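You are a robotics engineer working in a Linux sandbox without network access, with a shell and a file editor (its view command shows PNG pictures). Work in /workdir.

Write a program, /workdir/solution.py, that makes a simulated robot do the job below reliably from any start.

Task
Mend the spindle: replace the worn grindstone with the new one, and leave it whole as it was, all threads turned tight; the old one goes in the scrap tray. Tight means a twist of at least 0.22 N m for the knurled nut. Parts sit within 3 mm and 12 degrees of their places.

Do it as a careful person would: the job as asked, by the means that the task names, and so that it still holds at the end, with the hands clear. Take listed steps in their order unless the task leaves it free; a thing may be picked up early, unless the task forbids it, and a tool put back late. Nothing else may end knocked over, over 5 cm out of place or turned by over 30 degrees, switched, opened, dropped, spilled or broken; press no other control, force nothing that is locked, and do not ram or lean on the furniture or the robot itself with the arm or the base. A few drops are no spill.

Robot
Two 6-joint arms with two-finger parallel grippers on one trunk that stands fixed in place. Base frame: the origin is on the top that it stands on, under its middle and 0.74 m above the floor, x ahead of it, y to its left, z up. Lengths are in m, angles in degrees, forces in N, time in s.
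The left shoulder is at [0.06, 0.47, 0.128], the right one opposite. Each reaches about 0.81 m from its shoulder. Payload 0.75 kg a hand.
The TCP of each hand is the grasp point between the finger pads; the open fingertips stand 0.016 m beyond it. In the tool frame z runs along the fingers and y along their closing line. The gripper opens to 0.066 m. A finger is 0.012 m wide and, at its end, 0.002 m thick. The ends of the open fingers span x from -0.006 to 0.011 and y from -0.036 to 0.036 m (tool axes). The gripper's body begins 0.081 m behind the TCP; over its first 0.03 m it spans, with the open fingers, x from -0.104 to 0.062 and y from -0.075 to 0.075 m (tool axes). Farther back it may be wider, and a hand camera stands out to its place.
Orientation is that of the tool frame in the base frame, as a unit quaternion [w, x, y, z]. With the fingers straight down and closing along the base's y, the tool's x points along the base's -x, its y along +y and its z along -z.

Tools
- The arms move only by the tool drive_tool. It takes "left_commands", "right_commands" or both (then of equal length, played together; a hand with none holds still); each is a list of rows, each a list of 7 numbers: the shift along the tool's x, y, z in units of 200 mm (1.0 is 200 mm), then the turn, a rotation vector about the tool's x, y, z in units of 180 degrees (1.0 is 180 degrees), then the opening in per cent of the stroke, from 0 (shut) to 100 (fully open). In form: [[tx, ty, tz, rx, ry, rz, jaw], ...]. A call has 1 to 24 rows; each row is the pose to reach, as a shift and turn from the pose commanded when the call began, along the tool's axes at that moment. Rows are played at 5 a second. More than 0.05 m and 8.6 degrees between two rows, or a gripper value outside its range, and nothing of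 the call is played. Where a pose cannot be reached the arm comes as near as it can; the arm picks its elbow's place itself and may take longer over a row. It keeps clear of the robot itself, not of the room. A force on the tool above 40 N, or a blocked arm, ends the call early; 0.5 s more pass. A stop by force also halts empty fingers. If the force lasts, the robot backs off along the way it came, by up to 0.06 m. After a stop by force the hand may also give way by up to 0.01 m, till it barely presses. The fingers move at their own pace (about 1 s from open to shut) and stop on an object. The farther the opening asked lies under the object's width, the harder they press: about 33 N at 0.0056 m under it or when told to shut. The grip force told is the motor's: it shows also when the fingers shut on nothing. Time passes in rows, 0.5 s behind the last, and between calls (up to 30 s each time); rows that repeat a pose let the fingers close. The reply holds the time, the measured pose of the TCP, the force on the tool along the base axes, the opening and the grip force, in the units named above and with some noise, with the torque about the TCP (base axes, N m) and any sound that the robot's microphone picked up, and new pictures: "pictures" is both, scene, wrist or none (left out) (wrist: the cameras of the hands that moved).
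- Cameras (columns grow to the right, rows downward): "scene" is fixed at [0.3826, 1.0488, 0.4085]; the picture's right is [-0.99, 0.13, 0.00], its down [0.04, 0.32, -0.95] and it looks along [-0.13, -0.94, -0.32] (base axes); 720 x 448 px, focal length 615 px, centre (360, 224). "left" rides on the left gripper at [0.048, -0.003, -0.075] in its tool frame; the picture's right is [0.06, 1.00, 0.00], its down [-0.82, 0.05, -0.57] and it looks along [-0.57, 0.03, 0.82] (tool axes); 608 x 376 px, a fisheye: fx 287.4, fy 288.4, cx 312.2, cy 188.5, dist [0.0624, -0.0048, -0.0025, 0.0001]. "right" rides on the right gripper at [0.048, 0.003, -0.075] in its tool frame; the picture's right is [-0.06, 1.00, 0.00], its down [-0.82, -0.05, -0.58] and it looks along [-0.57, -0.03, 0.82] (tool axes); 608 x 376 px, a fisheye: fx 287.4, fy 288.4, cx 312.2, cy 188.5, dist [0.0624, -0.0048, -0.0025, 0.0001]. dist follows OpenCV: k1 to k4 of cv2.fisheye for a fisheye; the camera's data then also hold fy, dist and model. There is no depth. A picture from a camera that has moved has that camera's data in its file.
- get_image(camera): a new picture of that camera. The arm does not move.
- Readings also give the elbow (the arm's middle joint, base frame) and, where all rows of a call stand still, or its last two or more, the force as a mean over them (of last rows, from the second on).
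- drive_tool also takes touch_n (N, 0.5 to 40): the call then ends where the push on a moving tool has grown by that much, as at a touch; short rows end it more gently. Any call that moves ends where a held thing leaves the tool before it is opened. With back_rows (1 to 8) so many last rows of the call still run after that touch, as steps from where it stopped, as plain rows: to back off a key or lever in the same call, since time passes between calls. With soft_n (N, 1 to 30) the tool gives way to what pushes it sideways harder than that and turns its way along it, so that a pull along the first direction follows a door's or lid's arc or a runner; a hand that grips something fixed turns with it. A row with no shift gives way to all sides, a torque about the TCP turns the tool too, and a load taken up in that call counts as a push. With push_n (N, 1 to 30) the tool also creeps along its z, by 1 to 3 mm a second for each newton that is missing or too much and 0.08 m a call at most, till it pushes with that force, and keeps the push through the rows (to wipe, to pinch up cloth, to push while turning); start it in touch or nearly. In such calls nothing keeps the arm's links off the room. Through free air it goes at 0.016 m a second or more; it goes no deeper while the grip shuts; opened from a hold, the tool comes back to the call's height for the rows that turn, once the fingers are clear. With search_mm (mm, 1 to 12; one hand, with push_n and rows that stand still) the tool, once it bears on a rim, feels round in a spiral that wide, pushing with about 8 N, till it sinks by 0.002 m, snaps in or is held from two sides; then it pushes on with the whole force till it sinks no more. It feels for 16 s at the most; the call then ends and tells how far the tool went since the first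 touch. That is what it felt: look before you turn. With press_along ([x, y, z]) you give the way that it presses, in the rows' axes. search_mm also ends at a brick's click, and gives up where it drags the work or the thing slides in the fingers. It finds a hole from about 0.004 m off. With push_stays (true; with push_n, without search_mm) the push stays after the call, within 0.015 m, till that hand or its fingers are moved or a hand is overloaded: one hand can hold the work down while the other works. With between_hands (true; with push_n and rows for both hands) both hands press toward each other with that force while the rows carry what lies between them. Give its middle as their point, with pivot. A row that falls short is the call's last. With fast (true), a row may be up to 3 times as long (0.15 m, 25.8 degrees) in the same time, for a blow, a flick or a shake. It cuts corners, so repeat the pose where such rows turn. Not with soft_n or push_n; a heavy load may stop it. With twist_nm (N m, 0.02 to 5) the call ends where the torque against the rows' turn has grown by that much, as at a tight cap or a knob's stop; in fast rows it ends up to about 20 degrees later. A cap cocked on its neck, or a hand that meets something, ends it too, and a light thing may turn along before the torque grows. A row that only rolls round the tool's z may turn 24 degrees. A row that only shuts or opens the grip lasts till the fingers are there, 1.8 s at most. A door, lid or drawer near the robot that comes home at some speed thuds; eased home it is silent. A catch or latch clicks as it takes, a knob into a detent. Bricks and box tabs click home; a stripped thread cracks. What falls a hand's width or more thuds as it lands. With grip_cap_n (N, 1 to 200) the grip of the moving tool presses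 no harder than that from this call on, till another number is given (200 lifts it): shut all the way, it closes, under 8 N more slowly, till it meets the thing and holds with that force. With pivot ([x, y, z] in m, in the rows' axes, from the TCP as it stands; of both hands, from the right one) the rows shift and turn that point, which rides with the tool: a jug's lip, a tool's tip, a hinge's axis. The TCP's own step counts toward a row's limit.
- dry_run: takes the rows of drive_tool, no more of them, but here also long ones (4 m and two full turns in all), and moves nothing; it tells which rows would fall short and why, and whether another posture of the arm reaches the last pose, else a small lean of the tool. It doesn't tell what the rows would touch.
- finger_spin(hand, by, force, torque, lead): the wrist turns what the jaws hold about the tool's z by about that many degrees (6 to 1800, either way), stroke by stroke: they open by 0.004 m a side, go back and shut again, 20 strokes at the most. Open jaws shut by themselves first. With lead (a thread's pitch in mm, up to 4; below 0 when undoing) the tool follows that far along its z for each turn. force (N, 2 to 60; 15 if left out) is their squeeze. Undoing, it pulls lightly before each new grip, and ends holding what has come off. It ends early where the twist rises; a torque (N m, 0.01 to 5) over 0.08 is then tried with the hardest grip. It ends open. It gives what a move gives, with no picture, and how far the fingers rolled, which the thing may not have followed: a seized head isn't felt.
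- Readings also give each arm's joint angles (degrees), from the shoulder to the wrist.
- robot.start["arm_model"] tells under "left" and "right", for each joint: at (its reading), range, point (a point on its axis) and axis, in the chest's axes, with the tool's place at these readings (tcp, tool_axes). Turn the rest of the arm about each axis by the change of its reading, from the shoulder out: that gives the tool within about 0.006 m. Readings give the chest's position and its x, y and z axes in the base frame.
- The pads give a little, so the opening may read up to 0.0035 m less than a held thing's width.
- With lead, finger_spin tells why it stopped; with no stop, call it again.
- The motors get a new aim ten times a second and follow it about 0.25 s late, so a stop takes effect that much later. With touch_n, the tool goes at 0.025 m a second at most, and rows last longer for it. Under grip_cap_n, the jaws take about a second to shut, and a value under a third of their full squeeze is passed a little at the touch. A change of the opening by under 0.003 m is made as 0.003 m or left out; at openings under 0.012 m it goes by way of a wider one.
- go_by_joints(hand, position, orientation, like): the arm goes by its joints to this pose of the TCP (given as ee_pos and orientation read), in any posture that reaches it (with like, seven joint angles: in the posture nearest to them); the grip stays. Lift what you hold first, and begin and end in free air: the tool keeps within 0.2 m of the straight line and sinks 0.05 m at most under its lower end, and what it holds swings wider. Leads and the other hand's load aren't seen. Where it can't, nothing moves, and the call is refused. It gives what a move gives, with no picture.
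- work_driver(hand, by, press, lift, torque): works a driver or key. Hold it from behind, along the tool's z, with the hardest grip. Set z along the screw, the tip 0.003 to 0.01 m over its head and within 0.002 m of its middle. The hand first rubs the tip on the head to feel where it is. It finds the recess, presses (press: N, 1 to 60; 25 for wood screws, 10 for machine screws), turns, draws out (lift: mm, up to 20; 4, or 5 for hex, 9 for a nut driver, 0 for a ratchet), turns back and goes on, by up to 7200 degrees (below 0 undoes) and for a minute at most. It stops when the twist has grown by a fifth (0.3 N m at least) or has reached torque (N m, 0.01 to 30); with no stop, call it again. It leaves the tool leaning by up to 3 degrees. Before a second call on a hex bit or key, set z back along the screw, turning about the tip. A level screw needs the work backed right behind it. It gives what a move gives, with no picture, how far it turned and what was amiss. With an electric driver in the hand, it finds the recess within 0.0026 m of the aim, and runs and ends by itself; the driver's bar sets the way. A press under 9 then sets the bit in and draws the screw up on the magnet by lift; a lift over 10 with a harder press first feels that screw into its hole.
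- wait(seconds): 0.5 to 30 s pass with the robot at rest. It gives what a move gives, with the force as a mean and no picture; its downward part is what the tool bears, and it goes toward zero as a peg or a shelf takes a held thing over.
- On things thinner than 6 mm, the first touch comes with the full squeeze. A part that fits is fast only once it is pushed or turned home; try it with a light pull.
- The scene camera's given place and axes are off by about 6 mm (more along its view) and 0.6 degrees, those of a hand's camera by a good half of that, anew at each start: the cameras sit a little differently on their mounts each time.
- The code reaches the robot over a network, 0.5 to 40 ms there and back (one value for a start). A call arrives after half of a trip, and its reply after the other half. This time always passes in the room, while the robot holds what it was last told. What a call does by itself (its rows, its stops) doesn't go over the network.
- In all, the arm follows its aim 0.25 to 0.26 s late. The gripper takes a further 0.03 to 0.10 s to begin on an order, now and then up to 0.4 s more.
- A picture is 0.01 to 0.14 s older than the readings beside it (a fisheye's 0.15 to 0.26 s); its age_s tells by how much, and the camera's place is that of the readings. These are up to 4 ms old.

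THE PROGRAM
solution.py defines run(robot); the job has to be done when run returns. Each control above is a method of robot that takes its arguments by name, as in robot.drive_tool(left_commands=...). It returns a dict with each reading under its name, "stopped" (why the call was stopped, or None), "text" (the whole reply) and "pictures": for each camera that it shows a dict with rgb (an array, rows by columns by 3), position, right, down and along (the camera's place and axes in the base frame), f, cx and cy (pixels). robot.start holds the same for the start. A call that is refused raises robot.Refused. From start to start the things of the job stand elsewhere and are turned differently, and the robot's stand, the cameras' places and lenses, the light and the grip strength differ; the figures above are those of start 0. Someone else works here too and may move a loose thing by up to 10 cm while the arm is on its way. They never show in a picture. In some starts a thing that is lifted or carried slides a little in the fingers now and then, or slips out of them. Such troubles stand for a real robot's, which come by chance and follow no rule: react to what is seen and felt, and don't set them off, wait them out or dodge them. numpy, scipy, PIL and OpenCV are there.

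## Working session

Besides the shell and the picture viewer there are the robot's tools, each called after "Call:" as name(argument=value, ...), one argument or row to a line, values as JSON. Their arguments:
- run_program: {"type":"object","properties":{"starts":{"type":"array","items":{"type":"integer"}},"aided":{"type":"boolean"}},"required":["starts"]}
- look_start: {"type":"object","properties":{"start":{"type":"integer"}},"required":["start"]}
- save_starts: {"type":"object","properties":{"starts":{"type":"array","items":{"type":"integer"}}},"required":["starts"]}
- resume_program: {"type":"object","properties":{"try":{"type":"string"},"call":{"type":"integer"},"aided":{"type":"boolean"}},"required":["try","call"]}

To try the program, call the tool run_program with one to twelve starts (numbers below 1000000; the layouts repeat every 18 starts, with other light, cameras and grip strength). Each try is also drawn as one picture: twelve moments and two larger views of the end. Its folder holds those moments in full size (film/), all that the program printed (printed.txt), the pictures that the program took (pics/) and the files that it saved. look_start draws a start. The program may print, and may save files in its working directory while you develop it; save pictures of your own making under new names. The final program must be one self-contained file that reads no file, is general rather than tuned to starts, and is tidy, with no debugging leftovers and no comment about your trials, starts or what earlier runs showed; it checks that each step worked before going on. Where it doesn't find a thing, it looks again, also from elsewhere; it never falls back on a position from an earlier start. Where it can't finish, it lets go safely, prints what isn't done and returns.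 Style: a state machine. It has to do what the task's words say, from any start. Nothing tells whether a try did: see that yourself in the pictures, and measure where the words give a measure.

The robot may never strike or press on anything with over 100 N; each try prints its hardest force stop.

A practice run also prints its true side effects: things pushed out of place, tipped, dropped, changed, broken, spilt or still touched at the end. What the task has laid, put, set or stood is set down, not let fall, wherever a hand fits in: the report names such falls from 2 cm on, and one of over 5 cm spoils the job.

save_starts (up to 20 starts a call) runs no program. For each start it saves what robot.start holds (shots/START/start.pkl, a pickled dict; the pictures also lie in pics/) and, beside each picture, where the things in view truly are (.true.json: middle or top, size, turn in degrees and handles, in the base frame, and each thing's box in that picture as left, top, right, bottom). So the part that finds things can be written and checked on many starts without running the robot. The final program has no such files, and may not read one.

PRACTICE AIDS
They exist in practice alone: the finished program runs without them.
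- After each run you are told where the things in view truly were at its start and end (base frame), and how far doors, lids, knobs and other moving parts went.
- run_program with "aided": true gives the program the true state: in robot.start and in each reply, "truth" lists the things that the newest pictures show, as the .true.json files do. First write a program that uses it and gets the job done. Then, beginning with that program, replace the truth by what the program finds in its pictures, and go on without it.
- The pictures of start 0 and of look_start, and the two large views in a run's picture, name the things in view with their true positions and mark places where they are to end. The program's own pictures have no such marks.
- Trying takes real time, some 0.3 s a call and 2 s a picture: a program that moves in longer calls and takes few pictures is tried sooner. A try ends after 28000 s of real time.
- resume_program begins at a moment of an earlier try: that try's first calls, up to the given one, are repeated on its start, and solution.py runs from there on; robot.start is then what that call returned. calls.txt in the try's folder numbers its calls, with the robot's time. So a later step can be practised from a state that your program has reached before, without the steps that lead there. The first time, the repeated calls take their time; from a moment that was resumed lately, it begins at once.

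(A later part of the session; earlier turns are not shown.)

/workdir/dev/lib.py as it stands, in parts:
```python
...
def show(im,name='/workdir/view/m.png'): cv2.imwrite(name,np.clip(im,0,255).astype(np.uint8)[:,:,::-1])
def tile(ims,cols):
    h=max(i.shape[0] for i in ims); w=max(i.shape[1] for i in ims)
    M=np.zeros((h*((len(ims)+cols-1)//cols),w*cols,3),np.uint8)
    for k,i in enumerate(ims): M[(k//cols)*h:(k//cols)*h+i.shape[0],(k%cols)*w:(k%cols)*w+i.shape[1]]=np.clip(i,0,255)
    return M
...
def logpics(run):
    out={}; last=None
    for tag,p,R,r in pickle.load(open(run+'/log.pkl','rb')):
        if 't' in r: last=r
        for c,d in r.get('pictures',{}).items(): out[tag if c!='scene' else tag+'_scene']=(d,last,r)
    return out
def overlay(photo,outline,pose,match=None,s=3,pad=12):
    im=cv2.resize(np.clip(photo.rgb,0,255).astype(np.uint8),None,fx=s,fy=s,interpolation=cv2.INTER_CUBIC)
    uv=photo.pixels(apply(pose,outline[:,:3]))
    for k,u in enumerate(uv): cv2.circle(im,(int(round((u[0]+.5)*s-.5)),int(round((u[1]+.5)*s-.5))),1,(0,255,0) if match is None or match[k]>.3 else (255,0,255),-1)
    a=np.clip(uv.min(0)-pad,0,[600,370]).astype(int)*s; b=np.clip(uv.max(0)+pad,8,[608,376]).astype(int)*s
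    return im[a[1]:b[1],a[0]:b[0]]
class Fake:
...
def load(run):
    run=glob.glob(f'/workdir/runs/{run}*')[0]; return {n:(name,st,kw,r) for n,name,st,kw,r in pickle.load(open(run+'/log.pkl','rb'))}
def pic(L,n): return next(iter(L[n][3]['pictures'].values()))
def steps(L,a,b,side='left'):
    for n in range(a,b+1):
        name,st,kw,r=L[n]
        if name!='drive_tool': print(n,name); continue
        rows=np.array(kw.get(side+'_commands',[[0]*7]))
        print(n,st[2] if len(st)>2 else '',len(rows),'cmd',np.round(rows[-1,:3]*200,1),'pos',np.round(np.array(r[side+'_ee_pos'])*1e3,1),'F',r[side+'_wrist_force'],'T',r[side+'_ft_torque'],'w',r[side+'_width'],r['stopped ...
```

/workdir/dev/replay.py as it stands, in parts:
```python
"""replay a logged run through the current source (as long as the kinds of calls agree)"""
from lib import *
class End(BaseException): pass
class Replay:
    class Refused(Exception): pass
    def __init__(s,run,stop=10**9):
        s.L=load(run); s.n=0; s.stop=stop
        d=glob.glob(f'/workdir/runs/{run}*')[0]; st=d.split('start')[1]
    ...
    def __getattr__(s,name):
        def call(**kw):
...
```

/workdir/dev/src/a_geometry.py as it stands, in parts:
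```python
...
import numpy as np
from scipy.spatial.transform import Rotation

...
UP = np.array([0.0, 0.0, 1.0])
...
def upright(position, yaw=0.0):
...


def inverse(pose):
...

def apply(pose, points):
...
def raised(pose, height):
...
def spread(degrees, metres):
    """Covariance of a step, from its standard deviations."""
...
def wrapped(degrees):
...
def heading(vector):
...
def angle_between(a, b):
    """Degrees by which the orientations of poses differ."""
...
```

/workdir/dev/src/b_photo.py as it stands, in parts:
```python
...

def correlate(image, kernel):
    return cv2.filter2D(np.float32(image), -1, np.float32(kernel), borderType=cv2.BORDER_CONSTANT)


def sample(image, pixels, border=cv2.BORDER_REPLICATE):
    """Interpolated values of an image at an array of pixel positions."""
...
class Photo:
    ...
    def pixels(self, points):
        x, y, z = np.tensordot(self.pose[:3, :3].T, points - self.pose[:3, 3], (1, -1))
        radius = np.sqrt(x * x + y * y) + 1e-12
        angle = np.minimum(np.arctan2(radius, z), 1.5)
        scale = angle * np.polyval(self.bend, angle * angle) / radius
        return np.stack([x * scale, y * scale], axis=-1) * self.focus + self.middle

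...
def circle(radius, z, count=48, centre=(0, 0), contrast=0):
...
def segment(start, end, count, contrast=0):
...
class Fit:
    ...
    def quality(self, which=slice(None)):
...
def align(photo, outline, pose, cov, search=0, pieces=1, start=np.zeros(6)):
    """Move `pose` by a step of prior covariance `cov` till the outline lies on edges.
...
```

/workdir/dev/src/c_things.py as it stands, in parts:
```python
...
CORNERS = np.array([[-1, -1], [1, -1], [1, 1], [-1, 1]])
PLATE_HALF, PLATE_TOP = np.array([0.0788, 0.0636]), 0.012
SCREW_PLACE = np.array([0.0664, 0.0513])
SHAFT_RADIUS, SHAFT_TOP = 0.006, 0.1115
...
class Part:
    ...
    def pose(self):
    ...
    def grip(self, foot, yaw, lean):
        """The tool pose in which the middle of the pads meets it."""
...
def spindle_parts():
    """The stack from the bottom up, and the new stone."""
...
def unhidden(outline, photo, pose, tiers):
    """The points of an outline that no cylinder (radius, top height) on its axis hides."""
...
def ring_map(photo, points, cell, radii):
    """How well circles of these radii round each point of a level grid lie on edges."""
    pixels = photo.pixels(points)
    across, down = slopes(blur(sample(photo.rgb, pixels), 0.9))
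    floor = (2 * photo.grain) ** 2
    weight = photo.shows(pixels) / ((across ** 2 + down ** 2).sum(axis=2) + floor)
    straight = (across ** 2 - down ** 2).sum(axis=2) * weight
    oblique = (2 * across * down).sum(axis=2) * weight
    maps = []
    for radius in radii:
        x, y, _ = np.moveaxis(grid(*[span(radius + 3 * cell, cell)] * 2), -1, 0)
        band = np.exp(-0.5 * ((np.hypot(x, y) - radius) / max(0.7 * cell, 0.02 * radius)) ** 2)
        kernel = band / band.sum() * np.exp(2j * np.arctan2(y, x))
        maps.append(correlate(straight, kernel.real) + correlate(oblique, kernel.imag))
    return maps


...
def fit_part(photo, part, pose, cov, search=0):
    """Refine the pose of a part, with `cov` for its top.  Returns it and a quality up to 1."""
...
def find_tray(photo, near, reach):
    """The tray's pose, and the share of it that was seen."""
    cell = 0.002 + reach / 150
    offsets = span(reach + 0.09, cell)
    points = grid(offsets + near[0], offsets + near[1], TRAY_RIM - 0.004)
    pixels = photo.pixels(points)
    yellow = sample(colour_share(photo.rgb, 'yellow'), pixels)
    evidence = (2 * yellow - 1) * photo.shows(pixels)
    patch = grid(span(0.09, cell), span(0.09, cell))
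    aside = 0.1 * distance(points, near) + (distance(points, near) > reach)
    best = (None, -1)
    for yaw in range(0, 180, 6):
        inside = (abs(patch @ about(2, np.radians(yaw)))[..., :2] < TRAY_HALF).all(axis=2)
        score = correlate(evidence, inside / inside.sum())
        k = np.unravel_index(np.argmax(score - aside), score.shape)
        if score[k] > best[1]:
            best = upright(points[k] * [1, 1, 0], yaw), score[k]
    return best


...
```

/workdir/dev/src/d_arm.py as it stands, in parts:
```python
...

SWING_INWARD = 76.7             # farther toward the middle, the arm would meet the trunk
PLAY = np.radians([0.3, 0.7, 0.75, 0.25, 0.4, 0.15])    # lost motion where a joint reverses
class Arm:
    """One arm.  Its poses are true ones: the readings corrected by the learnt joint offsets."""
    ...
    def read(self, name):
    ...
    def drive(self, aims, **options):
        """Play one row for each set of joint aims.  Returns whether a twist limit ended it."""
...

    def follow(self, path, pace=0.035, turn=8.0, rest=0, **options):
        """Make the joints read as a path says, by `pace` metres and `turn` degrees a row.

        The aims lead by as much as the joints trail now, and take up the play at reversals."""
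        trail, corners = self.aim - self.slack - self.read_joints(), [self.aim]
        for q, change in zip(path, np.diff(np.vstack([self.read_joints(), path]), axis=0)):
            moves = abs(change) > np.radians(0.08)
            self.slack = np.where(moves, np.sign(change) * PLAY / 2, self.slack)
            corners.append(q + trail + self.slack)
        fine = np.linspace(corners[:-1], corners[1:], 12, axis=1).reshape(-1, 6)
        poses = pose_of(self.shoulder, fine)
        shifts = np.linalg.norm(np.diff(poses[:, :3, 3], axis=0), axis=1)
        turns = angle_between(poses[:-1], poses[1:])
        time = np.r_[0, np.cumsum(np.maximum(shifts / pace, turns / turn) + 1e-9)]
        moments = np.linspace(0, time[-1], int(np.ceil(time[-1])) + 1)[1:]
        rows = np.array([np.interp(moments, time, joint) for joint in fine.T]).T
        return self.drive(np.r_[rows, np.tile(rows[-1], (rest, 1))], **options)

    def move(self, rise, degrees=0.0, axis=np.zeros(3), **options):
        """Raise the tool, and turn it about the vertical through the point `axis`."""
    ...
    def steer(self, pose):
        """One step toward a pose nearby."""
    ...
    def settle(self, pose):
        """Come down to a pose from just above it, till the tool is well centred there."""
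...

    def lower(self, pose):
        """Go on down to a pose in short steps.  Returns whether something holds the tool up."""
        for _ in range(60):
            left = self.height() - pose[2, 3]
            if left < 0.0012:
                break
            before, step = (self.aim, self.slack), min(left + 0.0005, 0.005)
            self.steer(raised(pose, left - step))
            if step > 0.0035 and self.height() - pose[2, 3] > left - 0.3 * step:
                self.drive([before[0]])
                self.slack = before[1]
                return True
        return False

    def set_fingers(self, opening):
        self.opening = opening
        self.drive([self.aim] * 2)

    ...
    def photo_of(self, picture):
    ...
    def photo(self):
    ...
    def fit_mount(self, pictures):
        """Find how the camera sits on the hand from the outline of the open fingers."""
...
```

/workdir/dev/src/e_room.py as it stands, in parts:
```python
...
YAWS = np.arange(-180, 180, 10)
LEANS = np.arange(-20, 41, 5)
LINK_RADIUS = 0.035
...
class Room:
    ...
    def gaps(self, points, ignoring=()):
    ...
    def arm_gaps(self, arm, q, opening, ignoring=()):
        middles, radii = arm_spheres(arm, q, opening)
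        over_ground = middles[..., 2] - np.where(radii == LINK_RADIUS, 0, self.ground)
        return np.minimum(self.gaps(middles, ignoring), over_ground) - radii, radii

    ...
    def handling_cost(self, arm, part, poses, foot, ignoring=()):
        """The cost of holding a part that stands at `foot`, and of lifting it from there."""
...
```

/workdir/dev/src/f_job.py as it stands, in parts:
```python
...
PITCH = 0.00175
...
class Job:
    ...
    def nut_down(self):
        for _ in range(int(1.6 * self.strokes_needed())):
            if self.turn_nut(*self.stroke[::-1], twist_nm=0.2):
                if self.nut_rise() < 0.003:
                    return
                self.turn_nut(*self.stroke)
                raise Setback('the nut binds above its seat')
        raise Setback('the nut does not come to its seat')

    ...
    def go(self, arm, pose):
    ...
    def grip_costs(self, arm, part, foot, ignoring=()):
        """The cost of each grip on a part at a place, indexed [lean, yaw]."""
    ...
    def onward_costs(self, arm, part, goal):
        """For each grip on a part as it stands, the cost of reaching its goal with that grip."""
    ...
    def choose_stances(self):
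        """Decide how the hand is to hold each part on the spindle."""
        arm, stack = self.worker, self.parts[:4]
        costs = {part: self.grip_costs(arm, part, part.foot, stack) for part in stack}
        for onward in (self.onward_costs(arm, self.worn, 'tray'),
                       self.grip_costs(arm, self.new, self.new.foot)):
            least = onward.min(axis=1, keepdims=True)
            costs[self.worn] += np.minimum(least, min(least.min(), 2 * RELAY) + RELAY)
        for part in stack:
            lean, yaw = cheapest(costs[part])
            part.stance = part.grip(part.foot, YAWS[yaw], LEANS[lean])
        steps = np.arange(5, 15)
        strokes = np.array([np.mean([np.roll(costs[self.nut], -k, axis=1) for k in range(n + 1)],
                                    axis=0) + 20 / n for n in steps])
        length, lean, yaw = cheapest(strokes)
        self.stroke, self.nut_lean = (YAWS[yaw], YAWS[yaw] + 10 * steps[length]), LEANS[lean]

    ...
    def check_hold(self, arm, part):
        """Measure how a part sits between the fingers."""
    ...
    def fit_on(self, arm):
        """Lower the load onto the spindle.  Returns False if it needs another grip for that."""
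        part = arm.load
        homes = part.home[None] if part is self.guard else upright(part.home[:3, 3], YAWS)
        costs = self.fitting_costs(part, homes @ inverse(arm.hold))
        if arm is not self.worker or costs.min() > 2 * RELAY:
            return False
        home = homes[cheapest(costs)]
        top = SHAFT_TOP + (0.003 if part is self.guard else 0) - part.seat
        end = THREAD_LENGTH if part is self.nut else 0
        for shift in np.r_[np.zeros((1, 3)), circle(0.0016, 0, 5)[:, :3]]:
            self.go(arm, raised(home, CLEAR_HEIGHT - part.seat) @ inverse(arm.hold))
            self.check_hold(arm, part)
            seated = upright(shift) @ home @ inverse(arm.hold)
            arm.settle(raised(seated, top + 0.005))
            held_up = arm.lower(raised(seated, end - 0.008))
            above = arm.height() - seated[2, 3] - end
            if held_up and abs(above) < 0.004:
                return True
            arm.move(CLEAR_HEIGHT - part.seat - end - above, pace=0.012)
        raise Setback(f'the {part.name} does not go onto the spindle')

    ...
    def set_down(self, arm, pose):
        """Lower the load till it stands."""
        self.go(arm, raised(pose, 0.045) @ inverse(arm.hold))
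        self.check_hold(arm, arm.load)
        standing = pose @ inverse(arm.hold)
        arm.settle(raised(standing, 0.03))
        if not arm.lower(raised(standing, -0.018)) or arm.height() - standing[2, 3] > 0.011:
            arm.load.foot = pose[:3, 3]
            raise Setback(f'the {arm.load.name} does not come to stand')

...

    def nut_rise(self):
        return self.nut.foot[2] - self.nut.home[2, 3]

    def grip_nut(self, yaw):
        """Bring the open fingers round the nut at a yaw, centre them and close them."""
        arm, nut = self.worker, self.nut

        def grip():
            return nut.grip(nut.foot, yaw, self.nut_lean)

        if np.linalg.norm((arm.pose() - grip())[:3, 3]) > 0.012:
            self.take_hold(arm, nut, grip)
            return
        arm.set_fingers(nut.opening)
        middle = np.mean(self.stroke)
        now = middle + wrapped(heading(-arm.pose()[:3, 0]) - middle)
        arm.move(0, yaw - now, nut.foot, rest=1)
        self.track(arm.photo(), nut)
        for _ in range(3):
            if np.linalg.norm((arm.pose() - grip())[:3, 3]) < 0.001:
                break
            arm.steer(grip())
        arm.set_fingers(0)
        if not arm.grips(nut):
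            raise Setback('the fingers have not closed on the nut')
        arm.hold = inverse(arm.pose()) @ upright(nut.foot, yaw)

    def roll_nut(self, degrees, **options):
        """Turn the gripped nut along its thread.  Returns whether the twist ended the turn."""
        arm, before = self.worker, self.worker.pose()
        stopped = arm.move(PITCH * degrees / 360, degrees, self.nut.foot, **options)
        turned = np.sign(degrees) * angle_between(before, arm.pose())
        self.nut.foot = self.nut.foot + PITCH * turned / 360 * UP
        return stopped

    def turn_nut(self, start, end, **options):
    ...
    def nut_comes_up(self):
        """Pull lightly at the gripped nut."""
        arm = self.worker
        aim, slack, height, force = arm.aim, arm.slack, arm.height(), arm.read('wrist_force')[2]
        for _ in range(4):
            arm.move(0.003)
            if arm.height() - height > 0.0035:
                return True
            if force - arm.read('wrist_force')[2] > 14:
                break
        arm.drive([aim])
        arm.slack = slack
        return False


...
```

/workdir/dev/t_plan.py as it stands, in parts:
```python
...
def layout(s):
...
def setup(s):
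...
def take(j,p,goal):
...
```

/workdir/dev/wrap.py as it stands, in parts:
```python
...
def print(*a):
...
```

```bash
cd /workdir; python3 - <<'E'
p='dev/src/b_photo.py'; s=open(p).read()
s=s.replace('''def correlate(image, kernel):
    return cv2.filter2D(np.float32(image), -1, np.float32(kernel), borderType=cv2.BORDER_CONSTANT)


''','')
s=s.replace("""        x, y, z = np.tensordot(self.pose[:3, :3].T, points - self.pose[:3, 3], (1, -1))
""","""        x, y, z = np.tensordot(np.float32(self.pose[:3, :3].T), np.float32(points - self.pose[:3, 3]), (1, -1))
""") if 0 else s
open(p,'w').write(s)
p='dev/src/a_geometry.py'; s=open(p).read()
s=s.replace("from scipy.spatial","from scipy.signal import fftconvolve\nfrom scipy.spatial")
open(p,'w').write(s)
p='dev/src/c_things.py'; s=open(p).read()
s=s.replace("""    straight = (across ** 2 - down ** 2).sum(axis=2) * weight
    oblique = (2 * across * down).sum(axis=2) * weight
""","""    directions = ((across + 1j * down) ** 2).sum(axis=2) * weight
""")
s=s.replace("""        kernel = band / band.sum() * np.exp(2j * np.arctan2(y, x))
        maps.append(correlate(straight, kernel.real) + correlate(oblique, kernel.imag))
""","""        kernel = np.complex64(band / band.sum() * np.exp(-2j * np.arctan2(y, x)))
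        maps.append(fftconvolve(directions, kernel, 'same').real)
""")
s=s.replace("score = correlate(evidence, inside / inside.sum())","score = fftconvolve(evidence, np.float32(inside / inside.sum()), 'same')")
open(p,'w').write(s)

p='dev/src/d_arm.py'; s=open(p).read()
a=s.index("    def lower(self, pose):"); b=s.index("    def set_fingers")
s=s[:a]+'''    def lower(self, pose, push=5.0):
        """Go on down to a pose in short steps.  Returns whether something holds the tool up.

        That shows as a push of more than `push` newtons, or as a step that gets nowhere."""
        forces = []
        for _ in range(60):
            height, aim = self.height(), self.aim
            step = min(height - pose[2, 3] + 0.0005, 0.005)
            if step < 0.0017:
                break
            self.steer(raised(pose, height - pose[2, 3] - step))
            share = np.clip((height - self.height()) / (0.8 * step), 0, 1)
            force = self.read('wrist_force')[2]
            if forces and (force > np.median(forces) + push or (step > 0.0035 and share < 0.3)):
                self.drive([aim + share * (self.aim - aim)])
                return True
            forces.append(force)
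        return False

'''+s[b:]
s=s.replace("""        rows = np.array([np.interp(moments, time, joint) for joint in fine.T]).T
""","""        rows = np.array([np.interp(moments, time, joint) for joint in fine.T]).T
        if turn > ROW_TURN:
            options['fast'] = True
""")
s=s.replace("def follow(self, path, pace=0.035, turn=8.0,","def follow(self, path, pace=0.035, turn=ROW_TURN,")
s=s.replace("SWING_INWARD = 76.7 ","ROW_TURN = 8.0                  # the most that a plain row may turn\nSWING_INWARD = 76.7 ")
open(p,'w').write(s)

p='dev/src/e_room.py'; s=open(p).read()
s=s.replace("over_ground = middles[..., 2] - np.where(radii == LINK_RADIUS, 0, self.ground)","over_ground = middles[..., 2] + 0.005 - np.where(radii == LINK_RADIUS, 0, self.ground)")
open(p,'w').write(s)

p='dev/src/f_job.py'; s=open(p).read()
s=s.replace("steps = np.arange(5, 15)","steps = np.arange(5, 29)")
s=s.replace("""        arm.move(0, yaw - now, nut.foot, rest=1)
""","""        arm.move(0, yaw - now, nut.foot, turn=self.nut_pace(), rest=1)
""")
s=s.replace("""            if np.linalg.norm((arm.pose() - grip())[:3, 3]) < 0.001:
""","""            if np.linalg.norm((arm.pose() - grip())[:3, 3]) < 0.0014:
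""")
s=s.replace("""        stopped = arm.move(PITCH * degrees / 360, degrees, self.nut.foot, **options)
        turned = np.sign(degrees) * angle_between(before, arm.pose())
""","""        options.setdefault('turn', self.nut_pace())
        start = self.hand_yaw()
        stopped = arm.move(PITCH * degrees / 360, degrees, self.nut.foot, **options)
        turned = self.hand_yaw() - start
""")
s=s.replace("        arm, before = self.worker, self.worker.pose()\n","        arm = self.worker\n")
s=s.replace("""        middle = np.mean(self.stroke)
        now = middle + wrapped(heading(-arm.pose()[:3, 0]) - middle)
        arm.move(0, yaw - now, nut.foot,""","""        arm.move(0, yaw - self.hand_yaw(), nut.foot,""")
s=s.replace("""    def nut_rise(self):
""","""    def nut_pace(self):
        return max(ROW_TURN, 18 - abs(self.nut_lean))

    def hand_yaw(self):
        middle = np.mean(self.stroke)
        return middle + wrapped(heading(-self.worker.pose()[:3, 0]) - middle)

    def nut_rise(self):
""")
s=s.replace("""            if self.turn_nut(*self.stroke[::-1], twist_nm=0.2):
""","""            near_seat = self.nut_rise() < 0.0015 + PITCH * (self.stroke[1] - self.stroke[0]) / 360
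            pace = ROW_TURN if near_seat else self.nut_pace()
            if self.turn_nut(*self.stroke[::-1], turn=pace, twist_nm=0.2):
""")
s=s.replace("""        self.go(arm, raised(pose, 0.045) @ inverse(arm.hold))
        self.check_hold(arm, arm.load)
        standing = pose @ inverse(arm.hold)
        arm.settle(raised(standing, 0.03))
""","""        self.go(arm, raised(pose, 0.028) @ inverse(arm.hold))
        self.check_hold(arm, arm.load)
        standing = pose @ inverse(arm.hold)
""")
s=s.replace("""            held_up = arm.lower(raised(seated, end - 0.008))
            above = arm.height() - seated[2, 3] - end
            if held_up and abs(above) < 0.004:
                return True
""","""            for push in (5, 11):
                held_up = arm.lower(raised(seated, end - 0.012), push)
                above = arm.height() - seated[2, 3] - end
                if held_up and abs(above) < 0.004:
                    return True
""")
open(p,'w').write(s)
E
cd dev; python3 replay.py 022 60 | cut -c1-150 | head -24; python3 t_plan.py 0 1 3 4 11 13 17
```

```text
end 22 get_image
         287990 function calls (287974 primitive calls) in 22.718 seconds

   Ordered by: cumulative time
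   List reduced from 403 to 32 due to restriction <32>

   ncalls  tottime  percall  cumtime  percall filename:lineno(function)
        1    0.000    0.000   22.718   22.718 /workdir/dev/src/f_job.py:54(run)
        1    0.123    0.123   19.645   19.645 /workdir/dev/src/f_job.py:95(survey)
       25    1.200    0.048   18.194    0.728 /workdir/dev/src/c_things.py:162(part_guesses)
       42    0.963    0.023   15.368    0.366 /workdir/dev/src/c_things.py:134(ring_map)
     1147    4.218    0.004    6.649    0.006 /workdir/dev/src/b_photo.py:50(pixels)
      174    3.114    0.018    3.114    0.018 {built-in method scipy.fft._pocketfft.pypocketfft.c2c}
     3625    3.082    0.001    3.082    0.001 {method 'reduce' of 'numpy.ufunc' objects}
        1    0.000    0.000    3.072    3.072 /workdir/dev/src/f_job.py:115(gauge)
        9    0.007    0.001    2.673    0.297 /workdir/dev/src/d_arm.py:185(learn)
     1111    0.005    0.000    2.559    0.002 {method 'sum' of 'numpy.ndarray' objects}
 0 stroke 160..440/0 G:l-60/-0>(0.20,0.36) N:l80/-0>(0.36,0.26) F:l-60/-0>(0.36,0.46) wor:l-60/5[0.1] new:l50/5[0.0] fla:l-30/-0[0.0] nut:l20/-0[0.0] gua:l-80/-0[0.0] 2.2s
 1 stroke 150..430/0 G:l-70/-0>(0.38,0.18) N:l70/-0>(0.22,0.32) F:l-70/-0>(0.24,0.44) wor:l-60/-0[0.0] new:l-160/-0[0.0] fla:l-10/-0[0.0] nut:l40/-0[0.0] gua:l-40/-0[0.0] 2.0s
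 3 stroke -70..40/20 G:r-10/15>(0.28,-0.14) N:r40/20>(0.28,0.06) F:r-10/15>(0.28,-0.34) wor:r-10/15[0.5] new:l-60/-0>(0.38,0.02)r-180/15[0.0] fla:r20/15[0.0] nut:r-40/20[0.0] gua:r50/15[0.0] 11.7s
 4 stroke -60..90/10 G:l-10/10>(0.34,0.10) N:l90/10>(0.20,-0.04) F:l-10/10>(0.30,0.30) wor:l-10/10>(0.28,-0.08)r20/-0[0.0] new:l-30/10[0.0] fla:l-30/10[0.0] nut:l-20/10[0.0] gua:l-110/10[0.0] 4.2s
11 stroke 150..430/0 G:l-50/5>(0.10,0.28) N:l70/-0>(0.30,0.16) F:l-50/5>(0.28,0.26) wor:l-50/5[0.1] new:r-20/40>(0.14,-0.06)r-80/20>(0.14,-0.10)r-60/15>(0.14,-0.06) fla:l-120/5[0.0] nut:l40/-0[0.0] gua:l10/5[0.0] 11.6s
13 stroke -90..80/10 G:r-10/5>(0.20,-0.24) N:r80/10>(0.32,-0.04) F:r-10/5>(0.42,-0.12) wor:r10/10[0.2] new:l-70/-0>(0.30,0.06)r-80/10[0.0] fla:r50/5[0.0] nut:r30/10[0.0] gua:r60/5[0.0] 1.9s
17 stroke -80..200/0 G:r60/-0>(0.42,-0.18) N:r-160/-0>(0.44,-0.48) F:r60/-0>(0.54,-0.42) wor:r60/-0[1.0] new:l10/30>(0.18,0.02)r110/-5[1.2] fla:r-20/-0[0.0] nut:r-40/-0[0.0] gua:r40/-0[0.0] 11.9s
```

```bash
cd /workdir/dev; python3 - <<'E'
from t_plan import *
j=setup(11); print({k:(v['centre'],v['yaw']) for k,v in layout(11).items()})
j.choose_stances(); L,R=j.arms
for p in j.parts[:4]: p.home=p.pose
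j.guard.place='table'; j.guard.foot=np.array([.1,.28,0])
j.new.home,j.new.stance=j.worn.home,j.worn.stance
a,d=take(j,j.new,'spindle'); print(d)
on=j.onward_costs(L,j.new,'spindle').min(axis=1); print(on)
for y in np.arange(.1,-.2,-.02):
    o=f'{y:5.2f} '
    for x in np.arange(.1,.42,.03):
        s=np.array([x,y,0])
        if j.room.gaps(s[None])[0]<.054: o+='      .      '; continue
        c=j.room.handling_cost(a,j.new,upright(s,YAWS)@inverse(a.hold),s).min(); g=(j.grip_costs(L,j.new,s).min(axis=1)+on).min()
        o+=f'{c:6.1f}/{g:<6.1f}'
    print(o)
E
```

```text
{'new grindstone': ([0.029, -0.114, 0.013], -49.0), 'clamp flange': ([0.177, 0.106, 0.093], -135.0), 'wheel guard': ([0.177, 0.106, 0.08], -135.0), 'worn grindstone': ([0.177, 0.106, 0.074], -135.0), 'scrap tray': ([0.382, 0.325, 0.011], -135.0), 'leaflet': ([0.435, 0.031, 0.133], -138.0)}
r-20/40
[35.7238 24.6411 11.1111  4.9383  1.2346  0.      1.2346  4.9383 11.1111 19.7531 30.8642 44.4444 60.4938]
 0.10       .            .            .            .            .            .            .            .            .            .            .      
 0.08       .            .            .            .            .            .            .            .            .            .            .      
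 0.06       .            .            .            .            .            .            .            .            .            .            .      
 0.04       .            .            .            .            .            .            .            .            .            .            .      
 0.02       .            .            .            .            .            .            .            .            .            .            .      
-0.00       .            .            .            .            .            .            .            .            .            .            .      
-0.02       .            .            .            .            .            .            .            .            .            .            .      
-0.04    4.5/inf      5.0/44.1        .            .            .            .            .            .            .            .            .      
-0.06    3.9/inf      4.2/44.7        .            .            .            .            .            .            .            .            .      
-0.08    3.8/inf      3.8/inf      4.2/inf         .            .            .            .            .            .            .            .      
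-0.10    3.8/inf      3.8/inf      3.9/inf      4.2/inf         .            .            .            .            .            .            .      
-0.12    3.7/inf      3.8/inf      3.8/inf      3.9/inf         .            .            .            .            .            .            .      
-0.14    3.7/inf      3.7/inf      3.8/inf      3.8/inf      3.9/inf         .            .            .            .            .            .      
-0.16    3.7/inf      3.7/inf      3.7/inf      3.8/inf      3.8/inf         .            .            .            .            .            .      
-0.18    3.7/inf      3.7/inf      3.7/inf      3.7/inf      3.8/inf      3.8/inf         .            .            .            .            .      
-0.20    3.7/inf      3.7/inf      3.7/inf      3.7/inf      3.7/inf      3.8/inf      3.8/inf         .            .            .            .      
```

Call:
look_start(
  start=11,
)

```text
t: 0.0
left_ee_pos: [0.3699, 0.3831, 0.2978]
left_orientation: [-0.007, 0.0, 1.0, 0.003]
left_wrist_force: [0.4, -0.5, 0.3]
left_ft_torque: [0.03, 0.0, -0.02]
left_width: 0.066
left_gripper_force: 0.0
left_joint angles: [15.8, -5.2, 0.0, 82.6, -0.1, 103.5, 15.7]
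left_elbow: [0.0909, 0.461, 0.4322]
right_ee_pos: [0.3007, -0.4701, 0.3252]
right_orientation: [-0.005, -0.002, 1.0, -0.001]
right_wrist_force: [0.5, 0.1, 0.6]
right_ft_torque: [-0.03, -0.04, 0.01]
right_width: 0.066
right_gripper_force: 0.1
right_joint angles: [0.0, -19.1, 0.0, 90.8, -0.1, 108.9, -0.2]
right_elbow: [0.0179, -0.4701, 0.431]
chest position: [-0.0, -0.0002, 0.1278]
chest axes: [[1.0, 0.0, 0.0], [0.0, 1.0, 0.0], [0.0, 0.0, 1.0]]
pictures: runs/023_start11/pics/000_scene.png, runs/023_start11/pics/000_right.png, runs/023_start11/pics/000_left.png
```

View /workdir/runs/023_start11/pics/000_scene.png

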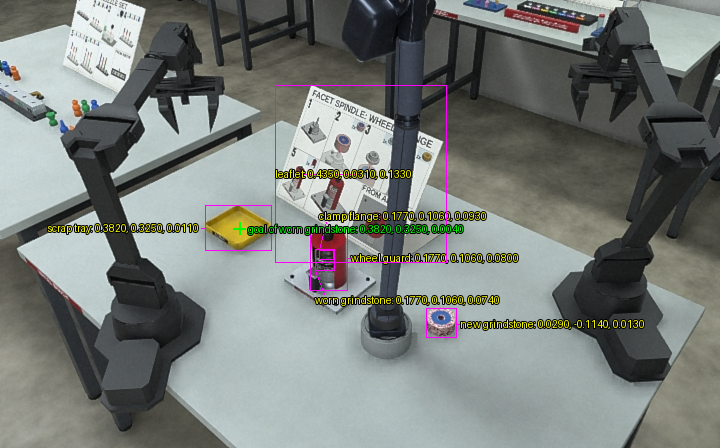

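```bash
cd /workdir/dev; python3 - <<'E'
from t_plan import *
j=setup(11)
j.choose_stances(); L,R=j.arms
for p in j.parts[:4]: p.home=p.pose
j.guard.place='table'; j.guard.foot=np.array([.1,.28,0])
j.new.home,j.new.stance=j.worn.home,j.worn.stance
print(LEANS)
print('R take',j.grip_costs(R,j.new,j.new.foot).min(axis=1).round(1))
for a in j.arms: print(a.side,'fit',j.grip_costs(a,j.new,j.worn.foot,j.parts[:4]).min(axis=1).round(1))
a,d=take(j,j.new,'spindle'); print(d)
for s in ([.13,-.04,0],[.15,-.04,0],[.16,-.05,0],[.17,-.06,0],[.11,-.02,0],[.1,0,0],[.27,.14,0],[.29,.16,0]):
    s=np.array(s); c=j.grip_costs(L,j.new,s); print(s,round(j.room.gaps(s[None])[0]-.029,3),c.min(axis=1).round(1),YAWS[c.argmin(axis=1)], j.grip_costs(R,j.new,s).min().round(1))
E
```

```text
[-20 -15 -10  -5   0   5  10  15  20  25  30  35  40]
R take [inf inf inf inf inf inf inf inf inf inf inf inf  4.]
left fit [3.6 2.6 1.9 1.6 1.5 1.4 1.4 1.5 1.7 2.  2.6 3.2 3.9]
right fit [3.9 3.4 inf inf inf inf inf 2.4 2.  2.2 2.9 4.  5.4]
r-20/40
[ 0.13 -0.04  0.  ] 0.029 [8.4 inf inf inf inf inf inf inf inf inf inf inf inf] [-170 -180 -180 -180 -180 -180 -180 -180 -180 -180 -180 -180 -180] 3.5
[ 0.15 -0.04  0.  ] 0.019 [8.  7.6 inf inf inf inf inf inf inf inf inf inf inf] [-120 -140 -180 -180 -180 -180 -180 -180 -180 -180 -180 -180 -180] 4.4
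[ 0.16 -0.05  0.  ] 0.022 [inf inf inf inf inf inf inf inf inf inf inf inf inf] [-180 -180 -180 -180 -180 -180 -180 -180 -180 -180 -180 -180 -180] 5.1
[ 0.17 -0.06  0.  ] 0.016 [inf inf inf inf inf inf inf inf inf inf inf inf inf] [-180 -180 -180 -180 -180 -180 -180 -180 -180 -180 -180 -180 -180] 4.0
[ 0.11 -0.02  0.  ] 0.029 [inf inf inf inf inf inf inf inf inf inf inf inf inf] [-180 -180 -180 -180 -180 -180 -180 -180 -180 -180 -180 -180 -180] 5.2
[0.1 0.  0. ] 0.021 [inf inf inf inf inf inf inf inf inf inf inf inf inf] [-180 -180 -180 -180 -180 -180 -180 -180 -180 -180 -180 -180 -180] 8.9
[0.27 0.14 0.  ] -0.018 [4.4 3.8 3.4 inf inf 3.4 2.3 2.1 2.1 2.5 3.4 4.7 inf] [-150 -150 -160 -180 -180   50   30   30   40   40   40   40 -180] inf
[0.29 0.16 0.  ] 0.01 [3.  1.9 1.3 1.4 0.8 0.5 0.4 0.6 0.9 1.4 2.3 3.7 inf] [-140 -140 -150 -140   40   40   40   40   40   40   40   40 -180] inf
```

```bash
cd /workdir/dev; python3 t_cal.py 2>&1 | cut -c1-140; python3 - <<'E'
from lib import *
for r in ('011','012','013','014'):
    try:
        P=logpics(glob.glob(f'/workdir/runs/{r}*')[0]); print(r,list(P))
    except Exception as e: print(r,e)
E
```

```text
0: l1 l2 err [ 5. -5.] -0.0 [-0.2  0.4 -0.8 -0.3 -1.2 -3.4 -0.  -0.  -0.  -0.  -0.  -0. ]
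1: l1 l2 err [ 2. -5.] 0.2 [-0.2  0.4 -0.8 -1.  -0.7 -2.6  0.   0.   0.   0.   0.   0. ]
2: l1 l2 err [-0. -4.] 0.3 [-0.   0.2 -0.6  0.1  0.5 -2.  -0.  -0.  -0.  -0.  -0.  -0. ]
3: l1 l2 r1 err [ 2. -0.] -0.9 [-2.  -0.4  0.1  3.5 -2.  -0.7 -1.7 -0.1  0.1  1.5  1.6 -0.2]
4: l2 err [-3. -4.] -7.6 [ 0.  -0.2 -0.2 -0.3 -1.1  0.9  0.   0.   0.   0.   0.   0. ]
5: l0 l1 l2 err [-9. -6.] -0.3 [ 0.4  0.1 -0.9 -2.5  2.7  5.  -0.  -0.  -0.  -0.  -0.  -0. ]
6: r1 r2 err [-5.  2.] 0.6 [-0.  -0.  -0.  -0.  -0.  -0.   0.  -0.2 -0.3  2.5 -0.2  2.3]
7: l1 l2 err [ 7. -4.] -0.4 [-0.3  0.3 -0.9 -0.3 -1.7 -0.5  0.   0.   0.   0.   0.   0. ]
8: l1 l2 r1 err [11.  2.] -1.3 [-0.5 -0.3 -0.9 -2.  -0.1  1.6 -1.5 -0.8  0.1  3.7  1.8  0.6]
9: l1 l2 err [6. 2.] 1.3 [ 0.1  0.1 -0.6  3.1  0.6  1.8  0.   0.   0.   0.   0.   0. ]
11: l1 l2 r1 err [-1.  2.] 0.5 [ 0.6 -0.7  0.3 -0.3  0.5 -1.3 -1.3 -0.7  0.4  3.1 -0.6  0.1]
13: l1 r1 err [-2. -1.] 0.8 [-0.3  0.   0.   1.1  1.5  2.6 -0.   0.2  0.2 -3.1  0.  -0.5]
15: err [-10.  -9.] 0.0 [0. 0. 0. 0. 0. 0. 0. 0. 0. 0. 0. 0.]
16: l1 err [-14. -13.] 3.5 [-0.   0.3  0.5 -0.3 -1.   0.3  0.   0.   0.   0.   0.   0. ]
17: l1 r1 r2 err [7. 4.] 0.7 [ 1.4 -0.2  0.1  1.9  2.6 -0.6  1.4 -0.2  0.  -0.7 -3.7  3. ]
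011 ['new grindstone_over', 'new grindstone_open', 'new grindstone_grip', 'new grindstone_lift', 'x', 'new grindstone_above', 'ins0', 'ins1', 'ins2', 'ins3', 'ins4', 'ins5', 'ins6', 'stone_open', 'clamp flange_over', 'clamp flange_open', 'clamp flange_grip', 'clamp flange_lift', 'clamp flange_above', 'fins0', 'fins1', 'fins2', 'fins3', 'flange_open', 'knurled nut_over', 'knurled nut_open', 'knurled nut_grip', 'knurled nut_lift', 'knurled nut_above', 'nins0', 'nins1', 'nins2']
012 ['clamp flange_over', 'clamp flange_open', 'clamp flange_grip', 'clamp flange_lift', 'x', 'clamp flange_above', 'fins0', 'fins1', 'fins2', 'fins3', 'flange_open', 'knurled nut_over', 'knurled nut_open', 'knurled nut_grip', 'knurled nut_lift', 'knurled nut_above', 'nins0', 'nins1', 'nins2']
013 ['clamp flange_over', 'clamp flange_open', 'clamp flange_grip', 'clamp flange_lift', 'x', 'clamp flange_above', 'fins0', 'fins1', 'fins2', 'fins3', 'flange_open', 'knurled nut_over', 'knurled nut_open', 'knurled nut_grip', 'knurled nut_lift']
014 ['knurled nut_over', 'knurled nut_open', 'knurled nut_grip', 'knurled nut_lift', 'x', 'knurled nut_above', 'nins0', 'nins1', 'nins2']
```

```bash
cd /workdir/dev; python3 - <<'E'
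from lib import *
P=logpics(glob.glob('/workdir/runs/011*')[0]); Q=logpics(glob.glob('/workdir/runs/013*')[0]); S=logpics(glob.glob('/workdir/runs/014*')[0])
ims=[P[k][0]['rgb'] for k in ('new grindstone_over','new grindstone_lift','new grindstone_above','stone_open')]+[Q[k][0]['rgb'] for k in ('clamp flange_over','clamp flange_above','flange_open')]+[S[k][0]['rgb'] for k in ('knurled nut_above','nins2')]
show(tile(ims,3))
E
```

```text
(no output)
```

View /workdir/view/m.png

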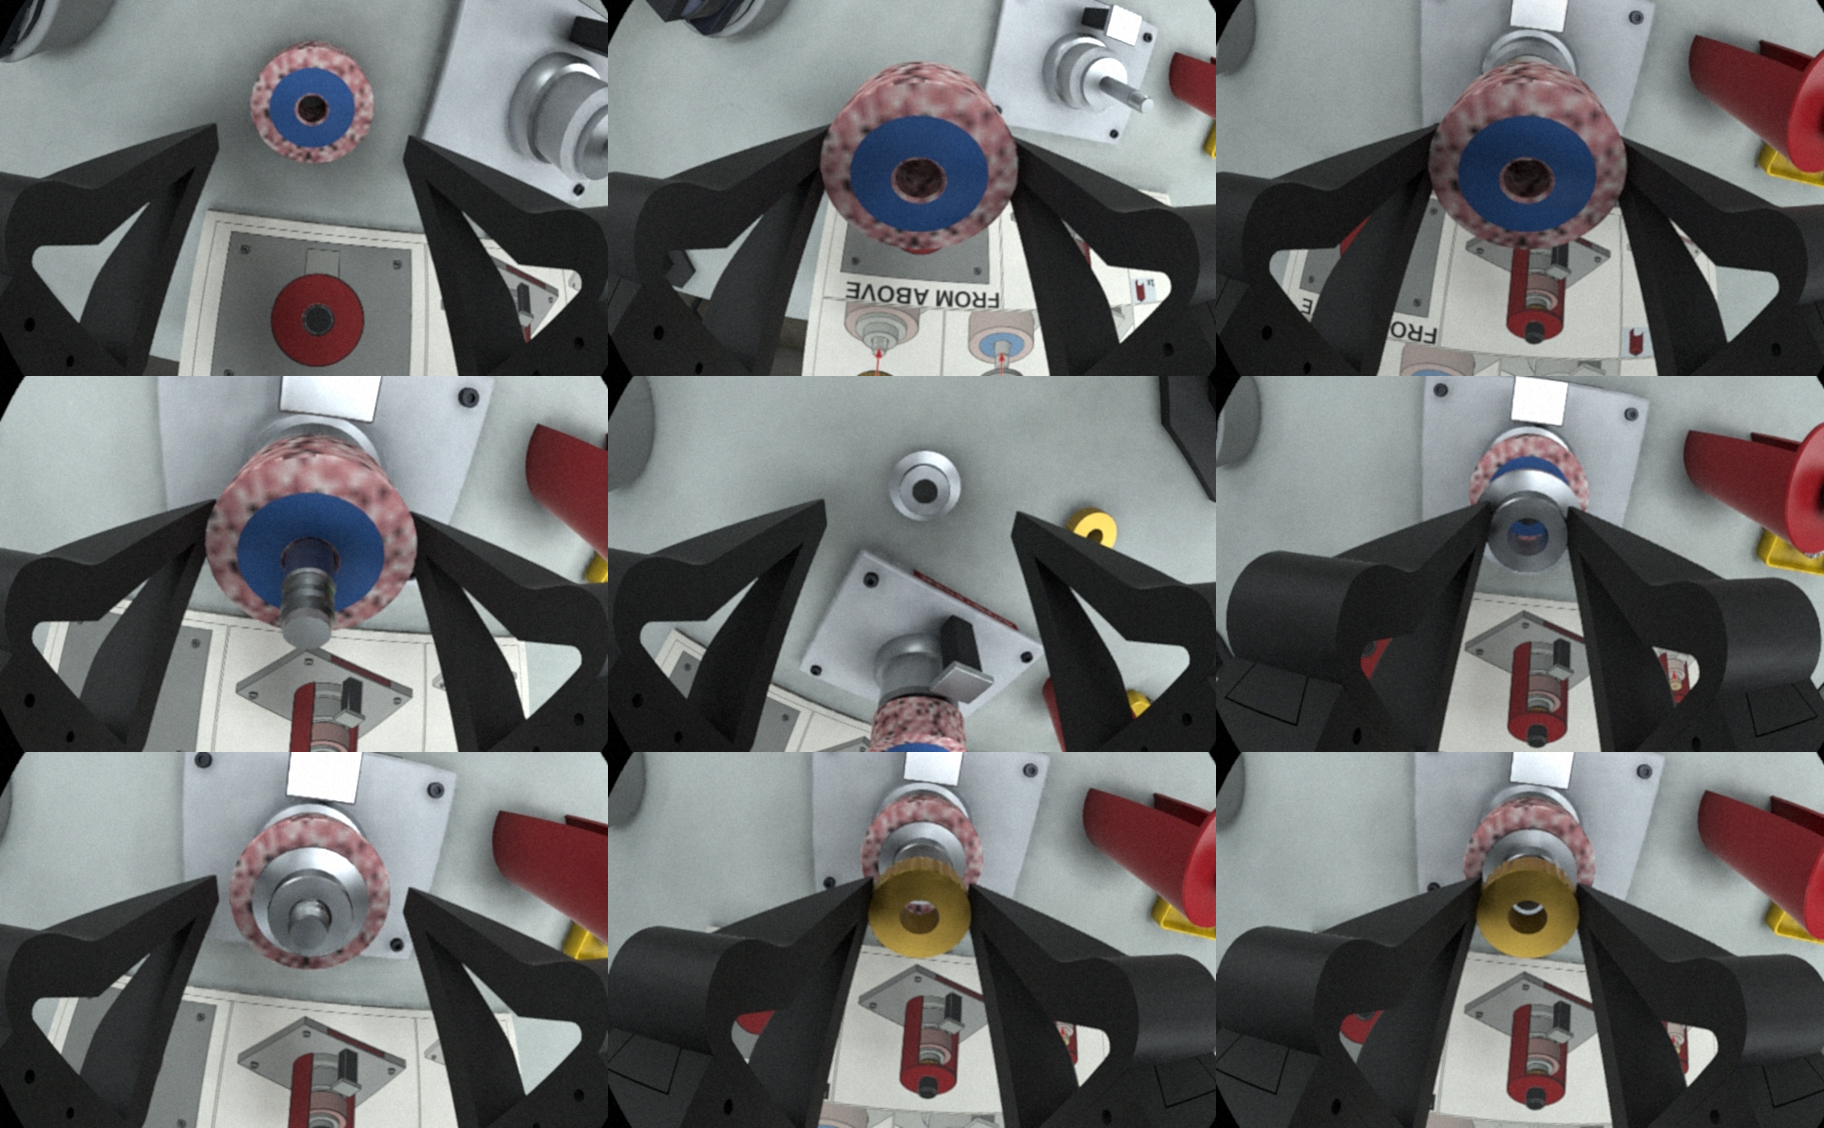

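```bash
cd /workdir/dev; cat > t_axis.py <<'E'
from lib import *
import re
def arm_of(run,side='left'):
    L=load(run); d=glob.glob(f'/workdir/runs/{run}*')[0]
    st=pickle.load(open(d+'/start.pkl' if os.path.exists(d+'/start.pkl') else f"/workdir/shots/{d.split('start')[1]}/start.pkl",'rb'))
    arm=Arm(Fake(st),side); ns=[n for n in L if L[n][0]=='get_image' and L[n][2]['camera']==side][:4]; arm.fit_mount([pic(L,n) for n in ns])
    txt=open(d+'/out.txt').read(); arm.offsets=np.radians([float(x) for x in re.search(r'offs \[(.*?)\]',txt).group(1).split()])
    m=re.search(r'spindle \((.*?)\)@(-?\d+)',txt); S=upright(np.array(eval(m.group(1)))/1e3,float(m.group(2)))
    def P(n):
        k=n
        while side+'_width' not in L[k][3]: k-=1
        arm.reading=L[k][3]; return arm.photo_of(pic(L,n))
    return L,arm,P,S
def base_outline(photo,pose,tiers):
    corners = np.c_[PLATE_HALF * CORNERS, np.full(4, PLATE_TOP)]
    eye = apply(inverse(pose), photo.pose[None, :3, 3])[0]
    edges = [circle(0.0045, 0.0135, 12, screw, contrast=1) for screw in SCREW_PLACE * CORNERS]
    for a, b in zip(corners, np.roll(corners, -1, axis=0)):
        if np.cross(b - a, eye - a)[2] > -0.0005: edges.append(segment(a + (b - a) / 20, b - (b - a) / 20, 24))
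    rest=np.c_[CORNERS*[.0132,.0115]+[0,-.0465],np.full(4,.063)]
    for a, b in zip(rest, np.roll(rest, -1, axis=0)): edges.append(segment(a + (b - a) / 10, b - (b - a) / 10, 8))
    return unhidden(np.vstack(edges),photo,pose,tiers)
if __name__=='__main__':
  ims=[]
  for run,items in (('021',[(79,2),(83,2),(90,2),(93,2),(247,1),(251,1),(257,1),(288,0),(25,3),(55,3)]),('022',[(60,2),(64,2),(71,2),(74,2),(25,3),(35,3)])):
    L,arm,P,S=arm_of(run); parts=spindle_parts()
    for n,k in items:
        ph=P(n); p=parts[k]
        pose,q=fit_part(ph,p,upright(S[:3,3]+p.seat*UP),spread(.1,.002),12)
        tiers=[(r,x.seat+z) for x in parts[:k+1] for r,z in x.tiers]
        o=base_outline(ph,S,tiers); o[:,2]-=SHAFT_TOP; top=raised(S,SHAFT_TOP)
        out=f'{run} {n} {p.name:10s} {(pose[:3,3]-p.seat*UP)*1e3}'
        for deg in (.05,.3,1):
            f=align(ph,o,top,spread([deg,deg,1],.003),12); out+=f' | {np.round((f.pose[:3,3]-SHAFT_TOP*UP-pose[:3,3]+p.seat*UP)*1e3,1)} tilt {np.round(np.degrees(f.step[:2]),1)}'
        print(out,round(f.quality(),2),f.shown.sum())
        ims.append(cv2.resize(overlay(ph,o,f.pose,f.match,s=2),(480,400)))
  show(tile(ims,4))
E
python3 t_axis.py
```

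```text
021 79 nut        [250.9425 174.4586   1.6071] | [-0.3  0.7 -0.4] tilt [-0.  0.] | [ 0.1  0.1 -0.1] tilt [-0.4  0. ] | [ 0.4 -0.2  0.2] tilt [-0.7 -0. ] 0.99 140
021 83 nut        [251.5566 174.0471   0.8811] | [-0.3  0.5 -0.2] tilt [-0.  0.] | [-0.2  0.2 -0. ] tilt [-0.3  0.1] | [-0.1  0.   0.1] tilt [-0.4  0.1] 0.82 131
021 90 nut        [252.2607 174.0848   0.6916] | [-0.9  0.3  0.2] tilt [-0.  0.] | [-0.7 -0.   0.6] tilt [-0.4  0.1] | [-0.4 -0.2  0.9] tilt [-0.7 -0. ] 0.77 97
021 93 nut        [250.4762 173.3116   0.6649] | [0.2 1.9 0.8] tilt [-0.  0.] | [0.3 1.8 0.8] tilt [-0.1  0.1] | [0.9 1.1 0.9] tilt [-0.5  0.2] 0.77 58
021 247 flange     [250.7341 174.3622   0.5555] | [-0.8  1.3  0.7] tilt [-0.  0.] | [-0.   0.4  0.7] tilt [-0.5  0.1] | [0.3 0.  0.9] tilt [-0.8  0.1] 0.92 125
021 251 flange     [251.0646 174.2857  -0.4283] | [-0.5  1.   0.4] tilt [-0.  0.] | [0.1 0.1 0.4] tilt [-0.5  0.1] | [ 0.3 -0.3  0.5] tilt [-0.9  0.2] 0.84 95
021 257 flange     [251.1568 173.9516   1.3383] | [ 0.1  0.4 -0. ] tilt [-0.  0.] | [ 0.2  0.1 -0. ] tilt [-0.4  0.1] | [ 0.5 -0.2 -0. ] tilt [-0.8  0.1] 0.78 87
021 288 worn stone [250.5385 174.6621   1.2683] | [-0.4  0.7  0.4] tilt [-0.  0.] | [ 0.5 -0.3  0.2] tilt [-0.5  0.1] | [ 0.8 -0.7  0.3] tilt [-0.9  0.2] 0.97 117
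021 25 guard      [251.0837 174.4635  -0.4683] | [-0.8  1.3  1.7] tilt [-0.  0.] | [-0.6  1.   1.7] tilt [-0.2  0. ] | [-0.4  0.8  1.8] tilt [-0.5  0. ] 1.0 106
021 55 guard      [251.8168 173.2686   0.4091] | [-0.8  1.3  1.1] tilt [0. 0.] | [-0.9  1.2  1.2] tilt [0.  0.1] | [-1.   1.2  1.2] tilt [0.  0.1] 0.95 65
022 60 nut        [178.2551 175.7535   2.4376] | [ 0.  -0.9  0.5] tilt [ 0. -0.] | [ 0.4 -0.4  0.5] tilt [ 0.  -0.4] | [ 0.5 -0.3  0.5] tilt [ 0.1 -0.5] 0.95 143
022 64 nut        [178.8774 175.7886   1.3635] | [-0.8 -0.6  1.2] tilt [-0. -0.] | [-0.4 -0.3  1.1] tilt [-0.  -0.3] | [-0.3 -0.2  1.1] tilt [-0.  -0.5] 0.83 125
022 71 nut        [179.097  175.7491   2.1687] | [-0.9 -0.6  1.1] tilt [-0. -0.] | [-0.4 -0.1  0.8] tilt [-0.1 -0.4] | [-0.2 -0.   0.8] tilt [-0.2 -0.6] 0.83 108
022 74 nut        [177.2548 175.1863   1.0278] | [2.6 0.3 1.6] tilt [-0.  0.] | [2.6 0.2 1.5] tilt [-0.   0.1] | [2.4 0.2 1.3] tilt [0.1 0.2] 0.8 77
022 25 guard      [178.7075 175.4907   0.8948] | [-0.2  0.5  1.8] tilt [-0. -0.] | [-0.1  0.4  1.9] tilt [-0.2 -0. ] | [0.1 0.1 2. ] tilt [-0.4  0. ] 0.99 112
022 35 guard      [178.6422 175.135    1.957 ] | [-0.2  0.6  0.7] tilt [-0. -0.] | [-0.1  0.5  0.7] tilt [-0.2 -0. ] | [-0.   0.2  0.8] tilt [-0.4  0.1] 0.91 97
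```

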